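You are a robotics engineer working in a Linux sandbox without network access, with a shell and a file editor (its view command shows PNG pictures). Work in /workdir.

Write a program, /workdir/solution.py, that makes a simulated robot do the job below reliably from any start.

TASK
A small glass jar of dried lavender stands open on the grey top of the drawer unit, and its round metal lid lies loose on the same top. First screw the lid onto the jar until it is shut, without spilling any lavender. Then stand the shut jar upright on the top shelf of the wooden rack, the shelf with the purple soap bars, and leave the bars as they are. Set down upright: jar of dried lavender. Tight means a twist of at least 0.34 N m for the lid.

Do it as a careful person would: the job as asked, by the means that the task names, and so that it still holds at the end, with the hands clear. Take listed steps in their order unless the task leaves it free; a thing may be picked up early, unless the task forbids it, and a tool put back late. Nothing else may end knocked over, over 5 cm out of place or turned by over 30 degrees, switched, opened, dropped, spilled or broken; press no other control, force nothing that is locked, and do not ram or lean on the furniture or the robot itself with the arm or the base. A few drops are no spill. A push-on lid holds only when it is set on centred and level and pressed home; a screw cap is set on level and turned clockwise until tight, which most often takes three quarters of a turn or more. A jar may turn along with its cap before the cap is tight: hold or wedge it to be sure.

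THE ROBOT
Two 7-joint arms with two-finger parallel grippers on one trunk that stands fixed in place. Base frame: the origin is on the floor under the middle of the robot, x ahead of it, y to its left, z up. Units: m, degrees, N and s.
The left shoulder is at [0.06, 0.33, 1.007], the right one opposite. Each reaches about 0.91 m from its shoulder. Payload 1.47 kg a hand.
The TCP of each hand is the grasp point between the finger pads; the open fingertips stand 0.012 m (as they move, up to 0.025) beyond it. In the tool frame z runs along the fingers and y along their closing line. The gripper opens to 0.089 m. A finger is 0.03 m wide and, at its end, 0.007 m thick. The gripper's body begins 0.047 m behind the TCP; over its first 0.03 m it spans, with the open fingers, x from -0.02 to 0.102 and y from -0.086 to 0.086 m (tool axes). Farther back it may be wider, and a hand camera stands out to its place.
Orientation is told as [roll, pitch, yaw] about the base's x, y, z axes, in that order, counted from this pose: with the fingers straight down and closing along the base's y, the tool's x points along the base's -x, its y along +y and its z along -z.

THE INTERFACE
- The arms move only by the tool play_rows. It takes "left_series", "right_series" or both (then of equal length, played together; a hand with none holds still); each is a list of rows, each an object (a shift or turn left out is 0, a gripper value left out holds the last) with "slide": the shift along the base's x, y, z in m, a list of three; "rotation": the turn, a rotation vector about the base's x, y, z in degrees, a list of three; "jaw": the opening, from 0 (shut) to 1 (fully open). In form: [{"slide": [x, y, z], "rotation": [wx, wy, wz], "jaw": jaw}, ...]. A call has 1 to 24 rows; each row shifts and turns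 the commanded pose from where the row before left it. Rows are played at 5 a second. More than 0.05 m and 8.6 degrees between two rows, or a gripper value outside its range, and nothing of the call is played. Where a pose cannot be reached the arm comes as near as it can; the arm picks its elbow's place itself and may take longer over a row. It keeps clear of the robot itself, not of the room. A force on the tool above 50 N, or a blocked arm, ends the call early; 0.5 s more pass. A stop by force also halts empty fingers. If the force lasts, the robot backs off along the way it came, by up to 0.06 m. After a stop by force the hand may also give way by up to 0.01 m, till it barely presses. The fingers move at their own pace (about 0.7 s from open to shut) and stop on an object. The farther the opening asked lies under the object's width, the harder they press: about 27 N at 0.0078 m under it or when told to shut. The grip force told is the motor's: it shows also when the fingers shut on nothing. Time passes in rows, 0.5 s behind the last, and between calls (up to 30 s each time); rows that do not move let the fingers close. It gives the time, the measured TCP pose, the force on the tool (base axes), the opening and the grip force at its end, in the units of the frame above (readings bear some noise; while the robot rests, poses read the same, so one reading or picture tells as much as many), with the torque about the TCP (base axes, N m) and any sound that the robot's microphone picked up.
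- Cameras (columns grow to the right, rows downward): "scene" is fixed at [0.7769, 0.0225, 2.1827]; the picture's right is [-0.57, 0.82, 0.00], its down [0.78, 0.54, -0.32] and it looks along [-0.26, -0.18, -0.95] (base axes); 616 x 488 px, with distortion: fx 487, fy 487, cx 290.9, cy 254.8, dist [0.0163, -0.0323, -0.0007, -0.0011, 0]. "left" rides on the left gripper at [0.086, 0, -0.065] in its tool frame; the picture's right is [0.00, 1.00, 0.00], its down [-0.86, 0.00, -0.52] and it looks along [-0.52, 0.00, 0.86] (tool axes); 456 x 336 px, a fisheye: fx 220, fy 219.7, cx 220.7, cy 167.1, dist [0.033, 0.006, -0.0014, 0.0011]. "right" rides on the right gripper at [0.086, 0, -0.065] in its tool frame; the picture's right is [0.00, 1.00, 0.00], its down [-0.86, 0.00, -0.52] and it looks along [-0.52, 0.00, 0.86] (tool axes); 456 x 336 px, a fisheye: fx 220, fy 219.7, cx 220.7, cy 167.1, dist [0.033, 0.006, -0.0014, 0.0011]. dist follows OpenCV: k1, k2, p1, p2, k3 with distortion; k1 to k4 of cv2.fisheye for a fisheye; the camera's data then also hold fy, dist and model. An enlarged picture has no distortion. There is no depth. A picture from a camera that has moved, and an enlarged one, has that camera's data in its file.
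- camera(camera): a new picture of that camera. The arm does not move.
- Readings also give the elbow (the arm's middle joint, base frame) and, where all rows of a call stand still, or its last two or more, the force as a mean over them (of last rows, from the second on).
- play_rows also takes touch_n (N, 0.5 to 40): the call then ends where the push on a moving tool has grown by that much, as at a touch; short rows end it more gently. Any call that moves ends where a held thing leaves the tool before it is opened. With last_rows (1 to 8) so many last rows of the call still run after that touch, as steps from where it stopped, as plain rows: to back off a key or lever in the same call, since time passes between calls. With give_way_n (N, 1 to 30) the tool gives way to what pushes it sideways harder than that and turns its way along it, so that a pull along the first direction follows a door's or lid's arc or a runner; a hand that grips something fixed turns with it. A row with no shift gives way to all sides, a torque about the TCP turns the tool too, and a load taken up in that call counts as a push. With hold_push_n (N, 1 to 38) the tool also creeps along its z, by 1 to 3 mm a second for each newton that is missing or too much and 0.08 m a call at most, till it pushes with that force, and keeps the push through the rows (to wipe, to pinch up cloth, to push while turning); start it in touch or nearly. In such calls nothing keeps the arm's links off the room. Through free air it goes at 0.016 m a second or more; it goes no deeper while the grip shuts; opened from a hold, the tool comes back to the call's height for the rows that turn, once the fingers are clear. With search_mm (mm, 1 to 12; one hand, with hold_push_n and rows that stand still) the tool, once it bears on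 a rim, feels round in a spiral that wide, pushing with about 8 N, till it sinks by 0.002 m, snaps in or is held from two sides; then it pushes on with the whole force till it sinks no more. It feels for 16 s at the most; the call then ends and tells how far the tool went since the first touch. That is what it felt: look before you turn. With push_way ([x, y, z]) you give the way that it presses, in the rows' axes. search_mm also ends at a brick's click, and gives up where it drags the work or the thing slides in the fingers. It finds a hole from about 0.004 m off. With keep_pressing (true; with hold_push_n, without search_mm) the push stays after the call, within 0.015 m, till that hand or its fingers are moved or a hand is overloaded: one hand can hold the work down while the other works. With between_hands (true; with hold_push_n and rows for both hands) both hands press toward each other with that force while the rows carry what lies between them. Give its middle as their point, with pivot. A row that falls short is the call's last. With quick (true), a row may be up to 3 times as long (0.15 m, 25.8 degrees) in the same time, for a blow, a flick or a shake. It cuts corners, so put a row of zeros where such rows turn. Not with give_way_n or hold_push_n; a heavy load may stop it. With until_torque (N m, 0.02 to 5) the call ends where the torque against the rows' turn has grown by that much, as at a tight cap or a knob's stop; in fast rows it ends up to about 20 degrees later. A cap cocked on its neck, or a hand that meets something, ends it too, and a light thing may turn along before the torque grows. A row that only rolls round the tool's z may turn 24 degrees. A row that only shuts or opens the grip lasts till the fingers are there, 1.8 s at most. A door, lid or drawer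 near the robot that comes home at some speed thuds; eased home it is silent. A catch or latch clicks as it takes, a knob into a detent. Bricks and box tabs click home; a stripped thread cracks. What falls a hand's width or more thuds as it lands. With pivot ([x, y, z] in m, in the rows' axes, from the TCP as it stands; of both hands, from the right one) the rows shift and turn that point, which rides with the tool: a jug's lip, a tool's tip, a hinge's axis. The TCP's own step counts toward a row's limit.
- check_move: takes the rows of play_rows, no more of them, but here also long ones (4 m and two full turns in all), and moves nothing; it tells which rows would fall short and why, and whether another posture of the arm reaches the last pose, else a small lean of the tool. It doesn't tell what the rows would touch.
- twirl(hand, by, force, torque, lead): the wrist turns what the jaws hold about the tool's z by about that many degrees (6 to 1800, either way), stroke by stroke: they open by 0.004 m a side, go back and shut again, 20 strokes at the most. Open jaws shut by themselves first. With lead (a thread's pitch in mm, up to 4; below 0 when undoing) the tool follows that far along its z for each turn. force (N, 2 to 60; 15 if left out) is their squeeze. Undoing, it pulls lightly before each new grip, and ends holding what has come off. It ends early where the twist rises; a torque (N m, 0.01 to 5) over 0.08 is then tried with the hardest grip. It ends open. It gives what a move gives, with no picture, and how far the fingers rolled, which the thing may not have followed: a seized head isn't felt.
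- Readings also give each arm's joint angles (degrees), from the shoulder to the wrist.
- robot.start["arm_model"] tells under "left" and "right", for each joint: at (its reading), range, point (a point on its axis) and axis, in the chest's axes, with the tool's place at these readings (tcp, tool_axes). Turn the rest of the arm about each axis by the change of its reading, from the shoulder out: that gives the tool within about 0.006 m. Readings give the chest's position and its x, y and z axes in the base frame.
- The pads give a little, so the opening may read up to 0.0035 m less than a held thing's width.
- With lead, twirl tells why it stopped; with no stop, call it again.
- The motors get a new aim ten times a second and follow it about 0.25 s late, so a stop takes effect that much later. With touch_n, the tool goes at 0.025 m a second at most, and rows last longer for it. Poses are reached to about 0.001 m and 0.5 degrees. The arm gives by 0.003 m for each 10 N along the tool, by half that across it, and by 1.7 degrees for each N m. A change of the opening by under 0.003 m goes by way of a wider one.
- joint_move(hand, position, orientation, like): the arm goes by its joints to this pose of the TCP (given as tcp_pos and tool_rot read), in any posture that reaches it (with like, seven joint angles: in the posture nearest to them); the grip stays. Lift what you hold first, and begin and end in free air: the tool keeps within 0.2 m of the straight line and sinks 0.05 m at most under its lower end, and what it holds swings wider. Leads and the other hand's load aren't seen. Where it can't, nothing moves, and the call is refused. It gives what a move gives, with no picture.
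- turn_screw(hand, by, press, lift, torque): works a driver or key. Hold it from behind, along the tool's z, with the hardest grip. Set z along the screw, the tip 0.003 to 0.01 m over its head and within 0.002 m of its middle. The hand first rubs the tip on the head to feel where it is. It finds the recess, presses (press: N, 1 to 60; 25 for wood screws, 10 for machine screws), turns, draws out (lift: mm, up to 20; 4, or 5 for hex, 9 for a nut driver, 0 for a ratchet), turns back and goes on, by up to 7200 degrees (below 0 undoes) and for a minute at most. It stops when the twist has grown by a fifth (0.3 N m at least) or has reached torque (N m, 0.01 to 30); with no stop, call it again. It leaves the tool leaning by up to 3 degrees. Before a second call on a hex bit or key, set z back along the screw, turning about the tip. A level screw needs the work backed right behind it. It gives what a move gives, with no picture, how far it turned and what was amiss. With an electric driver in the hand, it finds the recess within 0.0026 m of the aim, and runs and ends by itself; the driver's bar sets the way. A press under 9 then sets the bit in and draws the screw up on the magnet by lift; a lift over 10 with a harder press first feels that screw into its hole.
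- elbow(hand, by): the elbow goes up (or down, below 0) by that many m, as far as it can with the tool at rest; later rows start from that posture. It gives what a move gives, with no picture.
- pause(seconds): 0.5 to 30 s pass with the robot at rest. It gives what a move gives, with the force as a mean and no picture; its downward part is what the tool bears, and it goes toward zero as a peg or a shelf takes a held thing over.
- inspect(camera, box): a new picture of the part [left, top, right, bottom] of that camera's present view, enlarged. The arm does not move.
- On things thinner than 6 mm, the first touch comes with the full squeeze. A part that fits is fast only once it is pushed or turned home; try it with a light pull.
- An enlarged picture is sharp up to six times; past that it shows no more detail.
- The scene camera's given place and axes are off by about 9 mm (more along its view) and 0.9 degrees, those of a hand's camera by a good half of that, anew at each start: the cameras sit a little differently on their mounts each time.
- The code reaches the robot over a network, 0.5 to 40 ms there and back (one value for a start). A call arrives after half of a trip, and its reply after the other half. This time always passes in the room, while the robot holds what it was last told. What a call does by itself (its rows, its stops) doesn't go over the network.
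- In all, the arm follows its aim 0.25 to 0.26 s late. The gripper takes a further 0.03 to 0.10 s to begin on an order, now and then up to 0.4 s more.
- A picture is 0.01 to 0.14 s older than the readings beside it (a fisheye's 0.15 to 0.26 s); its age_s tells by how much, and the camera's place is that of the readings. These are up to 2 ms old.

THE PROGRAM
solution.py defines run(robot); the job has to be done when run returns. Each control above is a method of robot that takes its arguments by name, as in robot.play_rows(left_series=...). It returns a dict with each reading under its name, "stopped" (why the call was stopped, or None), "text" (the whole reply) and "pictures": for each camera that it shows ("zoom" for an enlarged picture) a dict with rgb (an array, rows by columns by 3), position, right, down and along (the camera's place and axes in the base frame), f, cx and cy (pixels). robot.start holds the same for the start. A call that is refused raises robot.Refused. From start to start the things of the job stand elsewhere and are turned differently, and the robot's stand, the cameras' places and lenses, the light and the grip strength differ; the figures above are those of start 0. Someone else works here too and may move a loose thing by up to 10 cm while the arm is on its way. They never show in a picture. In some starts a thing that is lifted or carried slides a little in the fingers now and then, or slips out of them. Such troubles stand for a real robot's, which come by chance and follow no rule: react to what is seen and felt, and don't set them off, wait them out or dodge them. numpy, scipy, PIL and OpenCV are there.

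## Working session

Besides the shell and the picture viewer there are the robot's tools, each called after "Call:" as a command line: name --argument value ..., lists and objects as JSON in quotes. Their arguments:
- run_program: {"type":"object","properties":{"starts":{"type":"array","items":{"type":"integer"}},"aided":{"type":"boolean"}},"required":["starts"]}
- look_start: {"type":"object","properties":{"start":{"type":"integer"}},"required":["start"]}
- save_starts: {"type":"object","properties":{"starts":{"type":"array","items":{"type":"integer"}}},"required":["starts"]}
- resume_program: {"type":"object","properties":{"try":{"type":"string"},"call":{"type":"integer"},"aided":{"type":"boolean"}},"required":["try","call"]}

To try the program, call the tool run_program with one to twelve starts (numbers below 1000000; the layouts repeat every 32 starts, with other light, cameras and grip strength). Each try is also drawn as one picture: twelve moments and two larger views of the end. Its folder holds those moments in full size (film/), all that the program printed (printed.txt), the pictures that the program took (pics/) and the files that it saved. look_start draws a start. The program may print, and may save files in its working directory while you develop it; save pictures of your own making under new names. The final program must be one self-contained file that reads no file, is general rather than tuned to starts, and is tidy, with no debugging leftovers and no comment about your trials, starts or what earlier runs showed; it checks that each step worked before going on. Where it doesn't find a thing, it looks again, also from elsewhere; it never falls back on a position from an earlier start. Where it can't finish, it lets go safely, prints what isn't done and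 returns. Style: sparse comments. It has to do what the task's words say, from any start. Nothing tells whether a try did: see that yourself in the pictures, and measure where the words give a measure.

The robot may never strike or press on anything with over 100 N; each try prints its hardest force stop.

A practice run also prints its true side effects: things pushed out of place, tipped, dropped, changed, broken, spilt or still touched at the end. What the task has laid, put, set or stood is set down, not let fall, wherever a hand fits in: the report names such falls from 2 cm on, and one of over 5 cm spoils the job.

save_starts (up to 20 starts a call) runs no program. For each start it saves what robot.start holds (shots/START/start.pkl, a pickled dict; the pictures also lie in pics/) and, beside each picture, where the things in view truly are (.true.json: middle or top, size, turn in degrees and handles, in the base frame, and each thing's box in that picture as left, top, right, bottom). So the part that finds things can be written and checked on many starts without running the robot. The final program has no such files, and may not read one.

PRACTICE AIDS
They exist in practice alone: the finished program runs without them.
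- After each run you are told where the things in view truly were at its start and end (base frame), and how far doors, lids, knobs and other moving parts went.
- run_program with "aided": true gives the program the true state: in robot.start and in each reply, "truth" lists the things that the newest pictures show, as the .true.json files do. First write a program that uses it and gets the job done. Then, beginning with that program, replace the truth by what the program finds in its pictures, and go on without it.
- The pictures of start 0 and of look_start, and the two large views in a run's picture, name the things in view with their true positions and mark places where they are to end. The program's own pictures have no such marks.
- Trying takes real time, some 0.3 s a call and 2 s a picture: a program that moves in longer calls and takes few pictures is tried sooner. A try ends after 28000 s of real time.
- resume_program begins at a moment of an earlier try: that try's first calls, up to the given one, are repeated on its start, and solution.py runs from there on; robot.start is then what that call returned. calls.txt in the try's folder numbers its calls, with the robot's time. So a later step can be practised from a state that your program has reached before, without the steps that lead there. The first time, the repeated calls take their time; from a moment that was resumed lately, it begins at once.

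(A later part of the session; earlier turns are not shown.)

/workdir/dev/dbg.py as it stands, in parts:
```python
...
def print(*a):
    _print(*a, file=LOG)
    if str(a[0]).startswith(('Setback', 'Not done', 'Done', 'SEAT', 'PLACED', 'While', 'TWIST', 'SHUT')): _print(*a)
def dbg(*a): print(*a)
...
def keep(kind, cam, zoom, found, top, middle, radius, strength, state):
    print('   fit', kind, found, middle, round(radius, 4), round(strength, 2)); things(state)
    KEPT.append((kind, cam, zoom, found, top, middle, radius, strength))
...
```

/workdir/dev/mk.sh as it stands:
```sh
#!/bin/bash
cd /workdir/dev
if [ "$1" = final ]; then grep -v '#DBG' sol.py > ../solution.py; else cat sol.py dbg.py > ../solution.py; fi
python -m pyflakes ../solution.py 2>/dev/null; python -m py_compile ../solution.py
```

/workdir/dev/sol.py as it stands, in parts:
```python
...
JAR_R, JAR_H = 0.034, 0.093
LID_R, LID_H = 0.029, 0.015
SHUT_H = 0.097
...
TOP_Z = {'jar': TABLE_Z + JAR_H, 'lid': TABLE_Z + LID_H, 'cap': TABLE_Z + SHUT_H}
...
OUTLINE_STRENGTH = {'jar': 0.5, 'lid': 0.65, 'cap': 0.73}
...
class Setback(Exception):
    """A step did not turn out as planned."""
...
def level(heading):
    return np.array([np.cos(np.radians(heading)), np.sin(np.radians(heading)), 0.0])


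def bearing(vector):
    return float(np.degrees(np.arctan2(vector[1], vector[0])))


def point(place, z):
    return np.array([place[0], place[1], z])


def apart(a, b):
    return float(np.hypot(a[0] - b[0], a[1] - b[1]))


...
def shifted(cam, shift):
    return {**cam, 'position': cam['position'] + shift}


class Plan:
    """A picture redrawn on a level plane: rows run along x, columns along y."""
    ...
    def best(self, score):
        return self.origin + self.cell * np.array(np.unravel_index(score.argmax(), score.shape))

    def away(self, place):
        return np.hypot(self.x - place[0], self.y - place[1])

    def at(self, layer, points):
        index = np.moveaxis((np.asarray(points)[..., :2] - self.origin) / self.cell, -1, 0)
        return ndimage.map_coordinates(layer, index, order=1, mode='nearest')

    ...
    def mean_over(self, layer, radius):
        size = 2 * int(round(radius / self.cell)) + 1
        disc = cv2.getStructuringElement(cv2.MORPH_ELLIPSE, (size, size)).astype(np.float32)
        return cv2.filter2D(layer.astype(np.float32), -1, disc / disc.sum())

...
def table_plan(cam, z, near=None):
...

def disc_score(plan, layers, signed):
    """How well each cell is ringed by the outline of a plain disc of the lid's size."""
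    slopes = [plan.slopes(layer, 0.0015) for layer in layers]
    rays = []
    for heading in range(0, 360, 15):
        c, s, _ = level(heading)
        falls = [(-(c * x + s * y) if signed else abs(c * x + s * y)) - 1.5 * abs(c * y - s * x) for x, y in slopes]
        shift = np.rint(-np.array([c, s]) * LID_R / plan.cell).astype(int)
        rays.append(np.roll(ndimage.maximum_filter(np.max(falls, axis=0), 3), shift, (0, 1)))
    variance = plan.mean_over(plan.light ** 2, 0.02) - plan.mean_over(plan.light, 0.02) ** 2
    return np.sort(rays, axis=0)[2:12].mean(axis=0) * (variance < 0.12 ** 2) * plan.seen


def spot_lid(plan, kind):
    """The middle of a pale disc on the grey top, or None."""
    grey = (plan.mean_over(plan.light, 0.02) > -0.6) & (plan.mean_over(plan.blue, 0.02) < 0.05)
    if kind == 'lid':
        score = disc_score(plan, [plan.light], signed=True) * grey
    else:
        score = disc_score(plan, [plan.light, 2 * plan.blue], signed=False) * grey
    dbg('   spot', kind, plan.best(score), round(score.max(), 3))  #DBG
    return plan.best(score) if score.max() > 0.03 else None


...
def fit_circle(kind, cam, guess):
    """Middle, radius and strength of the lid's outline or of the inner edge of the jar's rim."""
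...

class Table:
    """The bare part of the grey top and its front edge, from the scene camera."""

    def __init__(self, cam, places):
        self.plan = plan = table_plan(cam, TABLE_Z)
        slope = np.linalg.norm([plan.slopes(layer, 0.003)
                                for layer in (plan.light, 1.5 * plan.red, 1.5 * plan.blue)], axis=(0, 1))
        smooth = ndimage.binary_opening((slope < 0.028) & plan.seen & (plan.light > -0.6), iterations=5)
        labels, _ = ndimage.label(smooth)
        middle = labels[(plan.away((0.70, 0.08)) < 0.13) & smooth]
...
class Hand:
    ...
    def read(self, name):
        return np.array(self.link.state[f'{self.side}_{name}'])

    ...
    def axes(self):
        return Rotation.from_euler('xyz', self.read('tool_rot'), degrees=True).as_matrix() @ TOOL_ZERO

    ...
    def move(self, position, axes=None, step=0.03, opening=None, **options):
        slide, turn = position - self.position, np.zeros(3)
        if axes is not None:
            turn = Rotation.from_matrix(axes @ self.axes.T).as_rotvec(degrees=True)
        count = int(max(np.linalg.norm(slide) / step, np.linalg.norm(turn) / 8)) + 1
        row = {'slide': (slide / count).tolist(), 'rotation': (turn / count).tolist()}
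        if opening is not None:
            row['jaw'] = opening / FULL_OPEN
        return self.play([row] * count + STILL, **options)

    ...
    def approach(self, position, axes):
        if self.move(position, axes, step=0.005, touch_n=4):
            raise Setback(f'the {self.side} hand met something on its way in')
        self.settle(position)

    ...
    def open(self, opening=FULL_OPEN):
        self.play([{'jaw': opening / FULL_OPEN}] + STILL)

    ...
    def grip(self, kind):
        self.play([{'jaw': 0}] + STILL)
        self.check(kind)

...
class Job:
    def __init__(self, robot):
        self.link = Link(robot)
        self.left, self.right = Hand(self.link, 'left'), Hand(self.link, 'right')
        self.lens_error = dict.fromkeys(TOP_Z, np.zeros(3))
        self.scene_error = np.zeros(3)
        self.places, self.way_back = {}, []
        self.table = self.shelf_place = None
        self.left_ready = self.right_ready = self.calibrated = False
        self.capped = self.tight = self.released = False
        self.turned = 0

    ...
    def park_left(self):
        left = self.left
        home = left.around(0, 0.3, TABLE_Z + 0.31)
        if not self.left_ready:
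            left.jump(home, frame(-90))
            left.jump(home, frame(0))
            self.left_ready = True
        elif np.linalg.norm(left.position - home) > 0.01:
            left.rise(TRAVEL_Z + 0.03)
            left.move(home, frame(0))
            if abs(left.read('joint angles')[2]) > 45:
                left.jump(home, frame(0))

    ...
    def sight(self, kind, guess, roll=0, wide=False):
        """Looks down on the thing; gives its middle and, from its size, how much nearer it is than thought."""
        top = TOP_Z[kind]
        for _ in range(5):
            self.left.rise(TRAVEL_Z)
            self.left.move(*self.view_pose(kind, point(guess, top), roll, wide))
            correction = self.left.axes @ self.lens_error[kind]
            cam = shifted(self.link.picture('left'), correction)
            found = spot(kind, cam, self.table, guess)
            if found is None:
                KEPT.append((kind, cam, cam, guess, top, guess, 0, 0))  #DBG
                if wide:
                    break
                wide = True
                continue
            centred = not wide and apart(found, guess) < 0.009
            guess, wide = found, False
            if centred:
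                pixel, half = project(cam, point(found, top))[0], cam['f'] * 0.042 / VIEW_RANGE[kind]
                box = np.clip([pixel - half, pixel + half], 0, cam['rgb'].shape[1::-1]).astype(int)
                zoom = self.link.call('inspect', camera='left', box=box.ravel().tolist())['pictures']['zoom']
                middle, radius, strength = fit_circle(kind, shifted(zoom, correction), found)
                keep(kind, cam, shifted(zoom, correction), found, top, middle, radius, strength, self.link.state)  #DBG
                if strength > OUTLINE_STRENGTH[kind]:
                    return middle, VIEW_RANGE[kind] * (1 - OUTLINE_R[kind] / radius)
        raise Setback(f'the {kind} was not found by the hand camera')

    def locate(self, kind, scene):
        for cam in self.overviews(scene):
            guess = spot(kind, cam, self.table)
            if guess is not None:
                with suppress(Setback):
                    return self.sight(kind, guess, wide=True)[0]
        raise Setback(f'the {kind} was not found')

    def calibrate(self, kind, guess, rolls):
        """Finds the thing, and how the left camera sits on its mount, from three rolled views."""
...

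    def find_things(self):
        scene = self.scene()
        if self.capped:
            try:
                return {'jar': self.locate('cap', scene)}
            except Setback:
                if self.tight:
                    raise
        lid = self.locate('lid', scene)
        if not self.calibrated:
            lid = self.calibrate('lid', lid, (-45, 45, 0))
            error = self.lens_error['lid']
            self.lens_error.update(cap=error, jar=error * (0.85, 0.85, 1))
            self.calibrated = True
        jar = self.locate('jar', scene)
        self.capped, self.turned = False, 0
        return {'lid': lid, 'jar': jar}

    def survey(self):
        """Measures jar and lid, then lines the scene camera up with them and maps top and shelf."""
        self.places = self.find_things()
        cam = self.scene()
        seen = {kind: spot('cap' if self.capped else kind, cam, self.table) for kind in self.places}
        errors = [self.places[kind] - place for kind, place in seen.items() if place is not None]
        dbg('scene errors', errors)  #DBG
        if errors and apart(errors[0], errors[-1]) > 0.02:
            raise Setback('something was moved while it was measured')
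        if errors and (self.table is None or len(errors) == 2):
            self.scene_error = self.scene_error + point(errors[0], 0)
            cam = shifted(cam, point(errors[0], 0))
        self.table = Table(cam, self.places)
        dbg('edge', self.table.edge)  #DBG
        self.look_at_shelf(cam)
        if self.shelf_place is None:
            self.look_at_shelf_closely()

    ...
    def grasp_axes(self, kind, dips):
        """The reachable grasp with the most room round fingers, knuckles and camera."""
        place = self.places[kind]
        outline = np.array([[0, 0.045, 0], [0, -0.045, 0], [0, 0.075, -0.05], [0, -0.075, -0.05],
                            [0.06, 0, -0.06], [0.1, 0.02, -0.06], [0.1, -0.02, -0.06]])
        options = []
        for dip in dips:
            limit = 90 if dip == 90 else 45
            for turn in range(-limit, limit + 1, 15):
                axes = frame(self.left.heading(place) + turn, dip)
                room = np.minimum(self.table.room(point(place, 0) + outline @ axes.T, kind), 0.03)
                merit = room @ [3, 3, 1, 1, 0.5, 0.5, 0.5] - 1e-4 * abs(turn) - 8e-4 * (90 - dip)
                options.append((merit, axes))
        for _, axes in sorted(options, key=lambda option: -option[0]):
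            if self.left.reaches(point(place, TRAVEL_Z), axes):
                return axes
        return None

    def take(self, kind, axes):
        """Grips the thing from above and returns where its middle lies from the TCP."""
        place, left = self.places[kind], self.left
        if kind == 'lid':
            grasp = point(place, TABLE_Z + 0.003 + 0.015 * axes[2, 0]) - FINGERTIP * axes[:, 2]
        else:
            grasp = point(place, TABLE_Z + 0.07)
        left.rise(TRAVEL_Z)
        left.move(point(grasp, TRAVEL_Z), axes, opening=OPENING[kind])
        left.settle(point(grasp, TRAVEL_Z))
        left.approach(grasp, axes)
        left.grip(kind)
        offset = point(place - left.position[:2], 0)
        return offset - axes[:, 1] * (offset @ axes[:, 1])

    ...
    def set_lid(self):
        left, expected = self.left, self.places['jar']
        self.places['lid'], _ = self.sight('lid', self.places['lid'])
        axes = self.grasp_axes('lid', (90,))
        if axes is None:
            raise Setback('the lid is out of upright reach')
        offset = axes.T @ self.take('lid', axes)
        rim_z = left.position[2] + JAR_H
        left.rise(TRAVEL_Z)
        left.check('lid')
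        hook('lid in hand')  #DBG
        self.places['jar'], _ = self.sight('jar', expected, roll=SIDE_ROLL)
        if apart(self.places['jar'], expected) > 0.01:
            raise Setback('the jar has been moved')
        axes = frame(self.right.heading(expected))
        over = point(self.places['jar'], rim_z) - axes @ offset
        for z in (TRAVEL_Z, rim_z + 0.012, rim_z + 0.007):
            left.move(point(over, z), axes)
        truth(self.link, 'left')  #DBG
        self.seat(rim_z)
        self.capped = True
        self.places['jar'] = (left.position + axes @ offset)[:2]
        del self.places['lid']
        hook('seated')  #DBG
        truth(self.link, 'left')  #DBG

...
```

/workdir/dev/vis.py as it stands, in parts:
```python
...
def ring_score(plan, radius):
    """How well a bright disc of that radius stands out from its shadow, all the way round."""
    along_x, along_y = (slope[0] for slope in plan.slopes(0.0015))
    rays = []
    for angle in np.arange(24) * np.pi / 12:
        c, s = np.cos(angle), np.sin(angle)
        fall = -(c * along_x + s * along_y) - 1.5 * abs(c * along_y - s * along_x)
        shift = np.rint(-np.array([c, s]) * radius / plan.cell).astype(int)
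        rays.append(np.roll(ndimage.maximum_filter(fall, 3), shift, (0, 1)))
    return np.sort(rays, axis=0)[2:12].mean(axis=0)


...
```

View /workdir/dev/t.png

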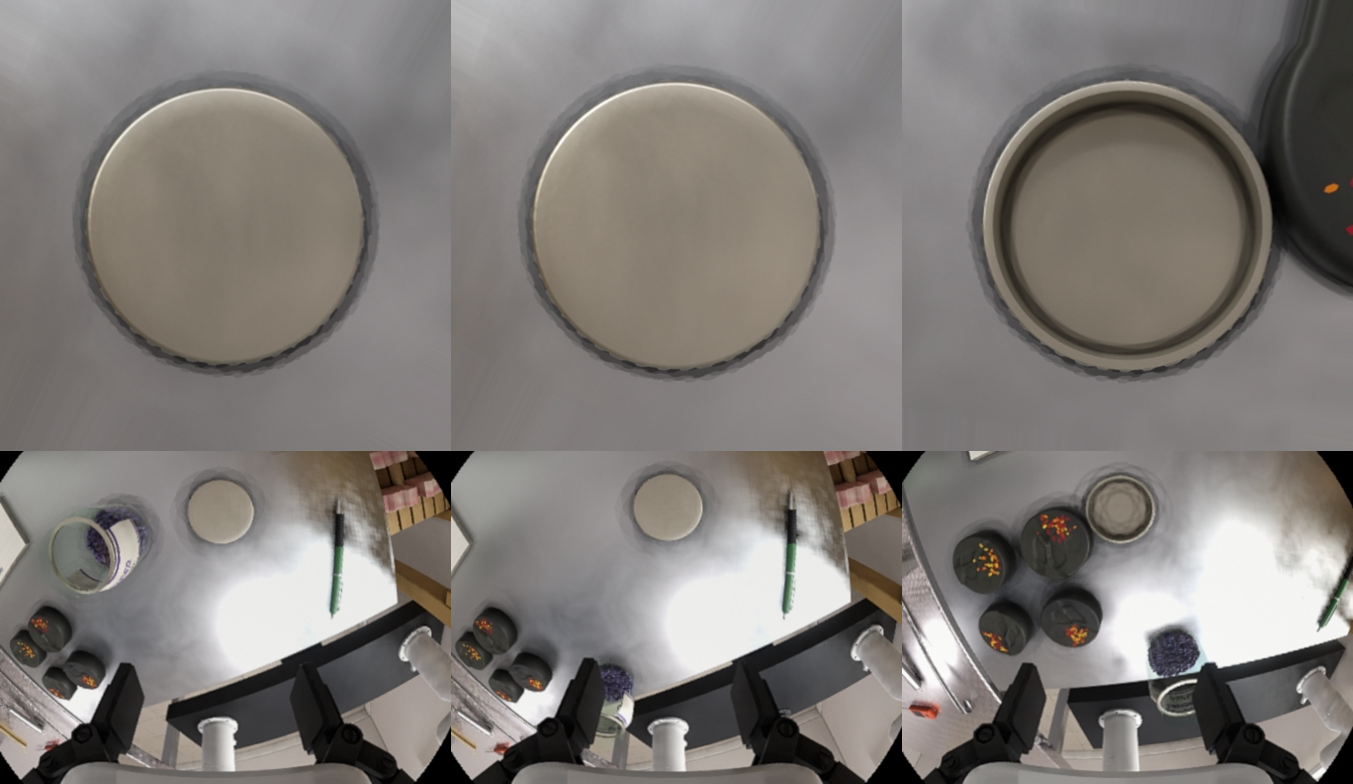

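```bash
cd /workdir/dev; cat ../runs/029_start223/pics/075_scene.json | head -c 900; echo; ls ../runs/029_start223/pics | grep -c true; cat > ev_inv.py <<'E'
import pickle,sys,glob,json,numpy as np
exec('\n'.join(l for l in open('sol.py').read().split('\n') if '#DBG' not in l or 'self.rgb' in l))
from PIL import Image
np.set_printoptions(precision=3,suppress=True)
def load(f):
    j=json.load(open(f[:-4]+'.json')); cam={k:(np.array(v) if isinstance(v,list) and k!='dist' else v) for k,v in j.items()}
    cam['rgb']=np.array(Image.open(f).convert('RGB')); return cam
def ds(plan,radius):
    slopes=[plan.slopes(plan.light,0.0015)]
    rays=[]
    for heading in range(0,360,15):
        c,s,_=level(heading)
        falls=[-(c*x+s*y)-1.5*abs(c*y-s*x) for x,y in slopes]
        shift=np.rint(-np.array([c,s])*radius/plan.cell).astype(int)
        rays.append(np.roll(ndimage.maximum_filter(np.max(falls,axis=0),3),shift,(0,1)))
    inner=radius-0.009
    variance=plan.mean_over(plan.light**2,inner)-plan.mean_over(plan.light,inner)**2
    grey=(plan.mean_over(plan.light,0.02)>-0.6)&(plan.mean_over(plan.blue,0.02)<0.05)
    return np.sort(rays,axis=0)[2:12].mean(axis=0)*(variance<0.12**2)*plan.seen*grey
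if __name__=='__main__':
  for f in sorted(glob.glob('/workdir/runs/029_start223/pics/*.png')):
    n=int(f.split('/')[-1][:3])
    if n<75 or 'zoom' in f or n>215: continue
    cam=load(f); t=(0.617,0.238) if n<150 else (0.465,0.131)
    plan=table_plan(cam,TOP_Z['lid']); near=plan.away(t)<0.02
    print(f.split('/')[-1],*[f'r{r}: {s[near].max():.3f}/{s[~near].max():.3f}' for r in (0.029,0.024,0.022,0.02) for s in [ds(plan,r)]])
E
python ev_inv.py
```

```text
{"position": [0.8809, 0.19, 2.1269], "right": [-0.8288, 0.5595, 0.0], "down": [0.4935, 0.731, -0.4713], "along": [-0.2637, -0.3906, -0.882], "f": 585.1, "cx": 290.9, "cy": 254.8, "fy": 585.0, "dist": [0.0163, -0.0323, -0.0007, -0.0011, 0], "model": "radial", "age_s": 0.046}
0
075_scene.png r0.029: -0.000/0.011 r0.024: -0.000/0.011 r0.022: -0.000/0.014 r0.02: -0.000/0.012
076_scene.png r0.029: -0.000/0.012 r0.024: -0.000/0.012 r0.022: -0.000/0.013 r0.02: -0.000/0.012
078_left.png r0.029: 0.021/0.031 r0.024: 0.092/0.047 r0.022: 0.093/0.086 r0.02: 0.106/0.089
081_left.png r0.029: -0.000/0.016 r0.024: -0.000/0.061 r0.022: 0.034/0.067 r0.02: 0.051/0.069
084_left.png r0.029: 0.000/0.012 r0.024: 0.095/0.025 r0.022: 0.102/0.026 r0.02: 0.089/0.029
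087_left.png r0.029: 0.026/0.021 r0.024: 0.103/0.030 r0.022: 0.104/0.025 r0.02: 0.096/0.030
092_scene.png r0.029: -0.000/0.011 r0.024: -0.000/0.012 r0.022: -0.000/0.014 r0.02: -0.000/0.013
093_scene.png r0.029: -0.000/0.012 r0.024: -0.000/0.011 r0.022: -0.000/0.014 r0.02: -0.000/0.013
095_left.png r0.029: 0.029/0.017 r0.024: 0.112/0.030 r0.022: 0.109/0.095 r0.02: 0.112/0.093
097_left.png r0.029: -0.000/0.018 r0.024: 0.083/0.028 r0.022: 0.089/0.027 r0.02: 0.082/0.039
100_left.png r0.029: -0.000/0.013 r0.024: 0.088/0.023 r0.022: 0.100/0.028 r0.02: 0.096/0.025
104_scene.png r0.029: -0.000/0.011 r0.024: -0.000/0.011 r0.022: -0.000/0.012 r0.02: -0.000/0.012
105_scene.png r0.029: -0.000/0.012 r0.024: -0.000/0.012 r0.022: -0.000/0.012 r0.02: -0.000/0.013
107_left.png r0.029: 0.027/0.027 r0.024: 0.084/0.037 r0.022: 0.090/0.073 r0.02: 0.115/0.078
109_left.png r0.029: 0.010/0.012 r0.024: 0.092/0.023 r0.022: 0.094/0.021 r0.02: 0.088/0.046
112_left.png r0.029: 0.034/0.017 r0.024: 0.096/0.022 r0.022: 0.101/0.028 r0.02: 0.087/0.028
114_left.png r0.029: 0.060/0.009 r0.024: 0.123/0.027 r0.022: 0.149/0.037 r0.02: 0.157/0.038
116_left.png r0.029: 0.034/0.010 r0.024: 0.147/0.009 r0.022: 0.184/0.007 r0.02: 0.184/0.007
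121_left.png r0.029: -0.000/0.020 r0.024: 0.146/0.025 r0.022: 0.144/0.025 r0.02: 0.124/0.051
123_left.png r0.029: -0.000/0.012 r0.024: -0.000/0.020 r0.022: -0.000/0.029 r0.02: -0.000/0.021
127_scene.png r0.029: -0.000/0.011 r0.024: -0.000/0.012 r0.022: -0.000/0.014 r0.02: -0.000/0.012
129_left.png r0.029: -0.000/0.010 r0.024: -0.000/0.014 r0.022: -0.000/0.017 r0.02: -0.000/0.020
132_left.png r0.029: -0.000/0.002 r0.024: -0.000/0.007 r0.022: -0.000/0.028 r0.02: -0.000/0.038
135_left.png r0.029: -0.000/0.017 r0.024: 0.149/0.095 r0.022: 0.180/0.125 r0.02: 0.181/0.143
139_left.png r0.029: 0.033/0.010 r0.024: 0.145/0.008 r0.022: 0.177/0.006 r0.02: 0.183/0.007
151_left.png r0.029: -0.000/0.037 r0.024: -0.000/0.026 r0.022: -0.000/0.029 r0.02: -0.000/0.038
156_left.png r0.029: -0.000/0.039 r0.024: -0.000/0.028 r0.022: -0.000/0.028 r0.02: -0.000/0.027
170_scene.png r0.029: -0.000/0.011 r0.024: -0.000/0.126 r0.022: -0.000/0.119 r0.02: -0.000/0.066
171_scene.png r0.029: -0.000/0.012 r0.024: -0.000/0.127 r0.022: -0.000/0.119 r0.02: -0.000/0.066
173_left.png r0.029: -0.000/0.019 r0.024: 0.060/0.035 r0.022: 0.064/0.082 r0.02: 0.063/0.083
175_left.png r0.029: -0.000/0.016 r0.024: 0.079/0.023 r0.022: 0.096/0.023 r0.02: 0.095/0.027
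177_left.png r0.029: -0.000/0.020 r0.024: 0.134/0.029 r0.022: 0.133/0.033 r0.02: 0.111/0.030
182_scene.png r0.029: -0.000/0.012 r0.024: -0.000/0.126 r0.022: -0.000/0.118 r0.02: -0.000/0.065
183_scene.png r0.029: -0.000/0.012 r0.024: -0.000/0.128 r0.022: -0.000/0.119 r0.02: -0.000/0.066
185_left.png r0.029: -0.000/0.032 r0.024: 0.061/0.035 r0.022: 0.063/0.085 r0.02: 0.066/0.091
187_left.png r0.029: -0.000/0.014 r0.024: -0.000/0.017 r0.022: -0.000/0.018 r0.02: -0.000/0.028
190_left.png r0.029: -0.000/0.014 r0.024: 0.091/0.018 r0.022: 0.101/0.018 r0.02: 0.096/0.034
193_left.png r0.029: -0.000/0.024 r0.024: 0.118/0.026 r0.022: 0.115/0.026 r0.02: 0.092/0.032
197_scene.png r0.029: -0.000/0.012 r0.024: -0.000/0.127 r0.022: -0.000/0.117 r0.02: -0.000/0.065
198_scene.png r0.029: -0.000/0.012 r0.024: -0.000/0.126 r0.022: -0.000/0.117 r0.02: -0.000/0.066
200_left.png r0.029: -0.000/0.024 r0.024: 0.055/0.034 r0.022: 0.064/0.075 r0.02: 0.061/0.070
202_left.png r0.029: -0.000/0.013 r0.024: 0.102/0.018 r0.022: 0.097/0.022 r0.02: 0.091/0.038
204_left.png r0.029: 0.001/0.014 r0.024: 0.133/0.031 r0.022: 0.133/0.028 r0.02: 0.116/0.032
209_scene.png r0.029: -0.000/0.011 r0.024: -0.000/0.126 r0.022: -0.000/0.117 r0.02: -0.000/0.066
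210_scene.png r0.029: -0.000/0.011 r0.024: -0.000/0.127 r0.022: -0.000/0.119 r0.02: -0.000/0.065
212_left.png r0.029: -0.000/0.028 r0.024: 0.061/0.035 r0.022: 0.063/0.068 r0.02: 0.061/0.072
214_left.png r0.029: 0.002/0.010 r0.024: 0.086/0.020 r0.022: 0.097/0.028 r0.02: 0.096/0.044
```

```bash
cd /workdir/dev; python - <<'E'
s=open('sol.py').read()
def rep(a,b,n=1):
    global s
    assert s.count(a)==n,(a,s.count(a))
    s=s.replace(a,b)
# rotation the way that the wrist allows
rep("""            turn = Rotation.from_matrix(axes @ self.axes.T).as_rotvec(degrees=True)
""","""            turn = Rotation.from_matrix(axes @ self.axes.T).as_rotvec(degrees=True)
            roll = (bearing(self.axes[:, 0]) - self.heading(self.position) + 180) % 360 - 180
            if abs(turn[2]) > 90 and abs(roll + turn[2]) > 200:
                turn *= 1 - 360 / np.linalg.norm(turn)  # the long way round stays within the wrist's range
""")
rep("if abs(left.read('joint angles')[2]) > 45:","if abs(left.read('joint angles')[2]) > 20:")
rep("""            left.move(point(over, z), axes)
        truth""","""            left.move(point(over, z), axes)
            if np.linalg.norm(point(over, z) - left.position) > 0.01:
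                raise Setback('the lid did not get over the jar')
        truth""")
# inverted lid
rep("def disc_score(plan, layers, signed):","def disc_score(plan, layers, signed, radius=LID_R):")
rep("shift = np.rint(-np.array([c, s]) * LID_R / plan.cell)","shift = np.rint(-np.array([c, s]) * radius / plan.cell)")
rep("variance = plan.mean_over(plan.light ** 2, 0.02) - plan.mean_over(plan.light, 0.02) ** 2","variance = plan.mean_over(plan.light ** 2, radius - 0.009) - plan.mean_over(plan.light, radius - 0.009) ** 2")
rep("""        score = disc_score(plan, [plan.light], signed=True) * grey
""","""        score = np.maximum(disc_score(plan, [plan.light], signed=True),
                           0.6 * disc_score(plan, [plan.light], signed=True, radius=LID_INSIDE_R)) * grey
""")
rep("LID_R, LID_H = 0.029, 0.015","LID_R, LID_INSIDE_R, LID_H = 0.029, 0.024, 0.015")
rep('''class Table:
''','''def shows_hollow(cam, middle):
    """Whether the lid has the dark ring inside its rim that it shows when upside down."""
    plan = Plan(cam, middle, 0.03, TOP_Z['lid'], 0.0005)
    rays = np.array([level(heading)[:2] for heading in range(0, 360, 10)])
    light = plan.at(plan.light, middle + np.arange(0.016, 0.0265, 0.0005)[:, None, None] * rays)
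    dbg('   hollow', round(np.median(light[0] - light.min(axis=0)), 3))  #DBG
    return np.median(light[0] - light.min(axis=0)) > 0.15


class Table:
''')
rep("""                middle, radius, strength = fit_circle(kind, shifted(zoom, correction), found)
                keep(kind, cam, shifted(zoom, correction), found, top, middle, radius, strength, self.link.state)  #DBG
                if strength > OUTLINE_STRENGTH[kind]:
""","""                zoom = shifted(zoom, correction)
                middle, radius, strength = fit_circle(kind, zoom, found)
                keep(kind, cam, zoom, found, top, middle, radius, strength, self.link.state)  #DBG
                if strength > OUTLINE_STRENGTH[kind]:
                    if kind == 'lid':
                        self.inverted = shows_hollow(zoom, middle)
""")
rep("self.capped = self.tight = self.released = False","self.inverted = self.capped = self.tight = self.released = False")
rep("""        axes = self.grasp_axes('lid', (90,))
        if axes is None:
            raise Setback('the lid is out of upright reach')
""","""        axes = self.grasp_axes('lid', (90,))
        if axes is None or self.inverted:
            raise Setback('the lid does not lie ready to be picked up')
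""")
rep("""                    return self.sight(kind, guess, wide=True)[0]
        raise Setback(f'the {kind} was not found')
""","""                    return self.sight(kind, guess, wide=True)[0]
        return None
""")
a=s.index("    def find_things(self):"); b=s.index("    def survey(self):")
s=s[:a]+'''    def find_things(self):
        scene = self.scene()
        order = ['cap'] if self.tight else ['cap', 'lid'] if self.capped else ['lid', 'cap'] if self.table else ['lid']
        for kind in order:
            lid = self.locate(kind, scene)
            if lid is not None:
                break
        else:
            raise Setback('the lid was not found')
        self.capped = kind == 'cap'
        if self.capped:
            return {'jar': lid}
        if not self.calibrated:
            lid = self.calibrate('lid', lid, (-45, 45, 0))
            error = self.lens_error['lid']
            self.lens_error.update(cap=error, jar=error * (0.85, 0.85, 1))
            self.calibrated = True
        jar = self.locate('jar', scene)
        if jar is None:
            raise Setback('the jar was not found')
        self.turned = 0
        return {'lid': lid, 'jar': jar}

'''+s[b:]
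# vary a grasp that failed
rep("""                options.append((merit, axes))
""","""                merit -= 0.1 * sum((axes[:, 1] @ closing) ** 8 for at, closing in self.failed if apart(at, place) < 0.015)
                options.append((merit, axes))
""")
rep("""        left.approach(grasp, axes)
        left.grip(kind)
""","""        self.failed.append((place, axes[:, 1]))
        left.approach(grasp, axes)
        left.grip(kind)
        self.failed.pop()
""")
rep("self.places, self.way_back = {}, []","self.places, self.failed, self.way_back = {}, [], []")
open('sol.py','w').write(s)
E
./mk.sh
cat > ev_all.py <<'E'
import pickle,sys,glob,json,numpy as np
src=open('sol.py').read()
exec('\n'.join(l for l in src.split('\n') if '#DBG' not in l))
def ds(plan):
    grey=(plan.mean_over(plan.light,0.02)>-0.6)&(plan.mean_over(plan.blue,0.02)<0.05)
    return disc_score(plan,[plan.light],True)*grey, 0.6*disc_score(plan,[plan.light],True,LID_INSIDE_R)*grey
for f in sorted(glob.glob('/workdir/shots/*/start.pkl'),key=lambda f:int(f.split('/')[-2])):
    cam=pickle.load(open(f,'rb'))['pictures']['scene']
    plan=table_plan(cam,TOP_Z['lid']); a,b=ds(plan); far=plan.away(plan.best(a))>0.008
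    print(f.split('/')[-2],'%.3f/%.3f/%.3f'%(a.max(),b[far].max(),b[plan.away(plan.best(a))>0.04].max()),end='  ')
print()
H=[]
for f in sorted(glob.glob('/workdir/runs/029*/looks.pkl')+glob.glob('/workdir/runs/021*/looks.pkl')):
    v=[]
    for kind,cam,zoom,found,top,middle,radius,strength in pickle.load(open(f,'rb')):
        if kind=='lid' and strength>0.6 and top<0.95:
            plan = Plan(zoom, middle, 0.03, TOP_Z['lid'], 0.0005)
            rays = np.array([level(heading)[:2] for heading in range(0, 360, 10)])
            light = plan.at(plan.light, middle + np.arange(0.016, 0.0265, 0.0005)[:, None, None] * rays)
            v.append(round(float(np.median(light[0] - light.min(axis=0))),2))
    print(f.split('/')[-2],v)
E
python ev_all.py
```

```text
0 0.080/0.021/0.021  1 0.098/0.025/0.025  2 0.110/0.020/0.020  3 0.113/0.006/0.005  4 0.121/0.017/0.007  5 0.084/0.024/0.024  6 0.092/0.022/0.022  7 0.093/0.008/0.005  8 0.086/0.027/0.027  9 0.102/0.021/0.021  10 0.103/0.022/0.022  11 0.058/0.022/0.022  12 0.081/0.019/0.019  13 0.138/0.016/0.016  14 0.070/0.021/0.021  15 0.070/0.024/0.024  16 0.080/0.020/0.020  17 0.107/0.019/0.019  18 0.082/0.020/0.020  19 0.061/0.022/0.022  20 0.142/0.019/0.019  21 0.096/0.024/0.024  22 0.100/0.020/0.020  23 0.121/0.016/0.016  24 0.107/0.027/0.027  25 0.107/0.023/0.023  26 0.094/0.011/0.005  27 0.072/0.021/0.021  28 0.097/0.018/0.018  29 0.087/0.014/0.014  30 0.078/0.017/0.017  31 0.084/0.020/0.020  32 0.071/0.027/0.027  35 0.100/0.025/0.025  37 0.150/0.015/0.015  39 0.098/0.024/0.024  40 0.122/0.021/0.021  42 0.115/0.018/0.018  43 0.097/0.024/0.024  45 0.099/0.028/0.028  46 0.110/0.021/0.021  48 0.112/0.023/0.023  50 0.078/0.020/0.020  52 0.097/0.022/0.022  53 0.091/0.024/0.024  54 0.088/0.032/0.032  58 0.071/0.007/0.007  59 0.077/0.019/0.019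  69 0.075/0.020/0.020  98 0.098/0.023/0.023  116 0.058/0.025/0.025  133 0.108/0.018/0.018  
021_start194 [0.02, 0.02, 0.0, 0.01, 0.01]
021_start196 [0.02, 0.01, 0.01, 0.02, 0.02]
021_start198 [0.01, 0.01, 0.01, 0.01, 0.01]
021_start199 [0.01, 0.02, 0.01, 0.02, 0.01]
021_start200 [0.01, 0.02, 0.0, 0.01, 0.01]
021_start203 [0.01, 0.02, 0.01, 0.01, 0.02]
021_start204 [0.02, 0.02, 0.01, 0.01, 0.02, 0.0]
021_start205 [0.02, 0.02, 0.0, 0.01, 0.01, 0.01]
029_start217 [0.02, 0.02, 0.0, 0.01, 0.01]
029_start218 [0.01, 0.03, 0.01, 0.01, 0.01]
029_start219 [0.01, 0.02, 0.01, 0.02, 0.01]
029_start220 [0.01, 0.02, 0.01, 0.01, 0.02]
029_start221 [0.01, 0.01, 0.01, 0.01, 0.01, 0.01]
029_start222 [0.01, 0.02, 0.01, 0.01, 0.01]
029_start223 [0.01, 0.02, 0.01, 0.02, 0.01, 0.89, 0.89]
```

```bash
cd /workdir/dev; sed -i 's/light.min(axis=0)) > 0.15/light.min(axis=0)) > 0.3/; s/0.6 \* disc_score(plan, \[plan.light\], signed=True, radius=LID_INSIDE_R)/0.5 * disc_score(plan, [plan.light], signed=True, radius=LID_INSIDE_R)/' sol.py; ./mk.sh
```

```text
(no output)
```

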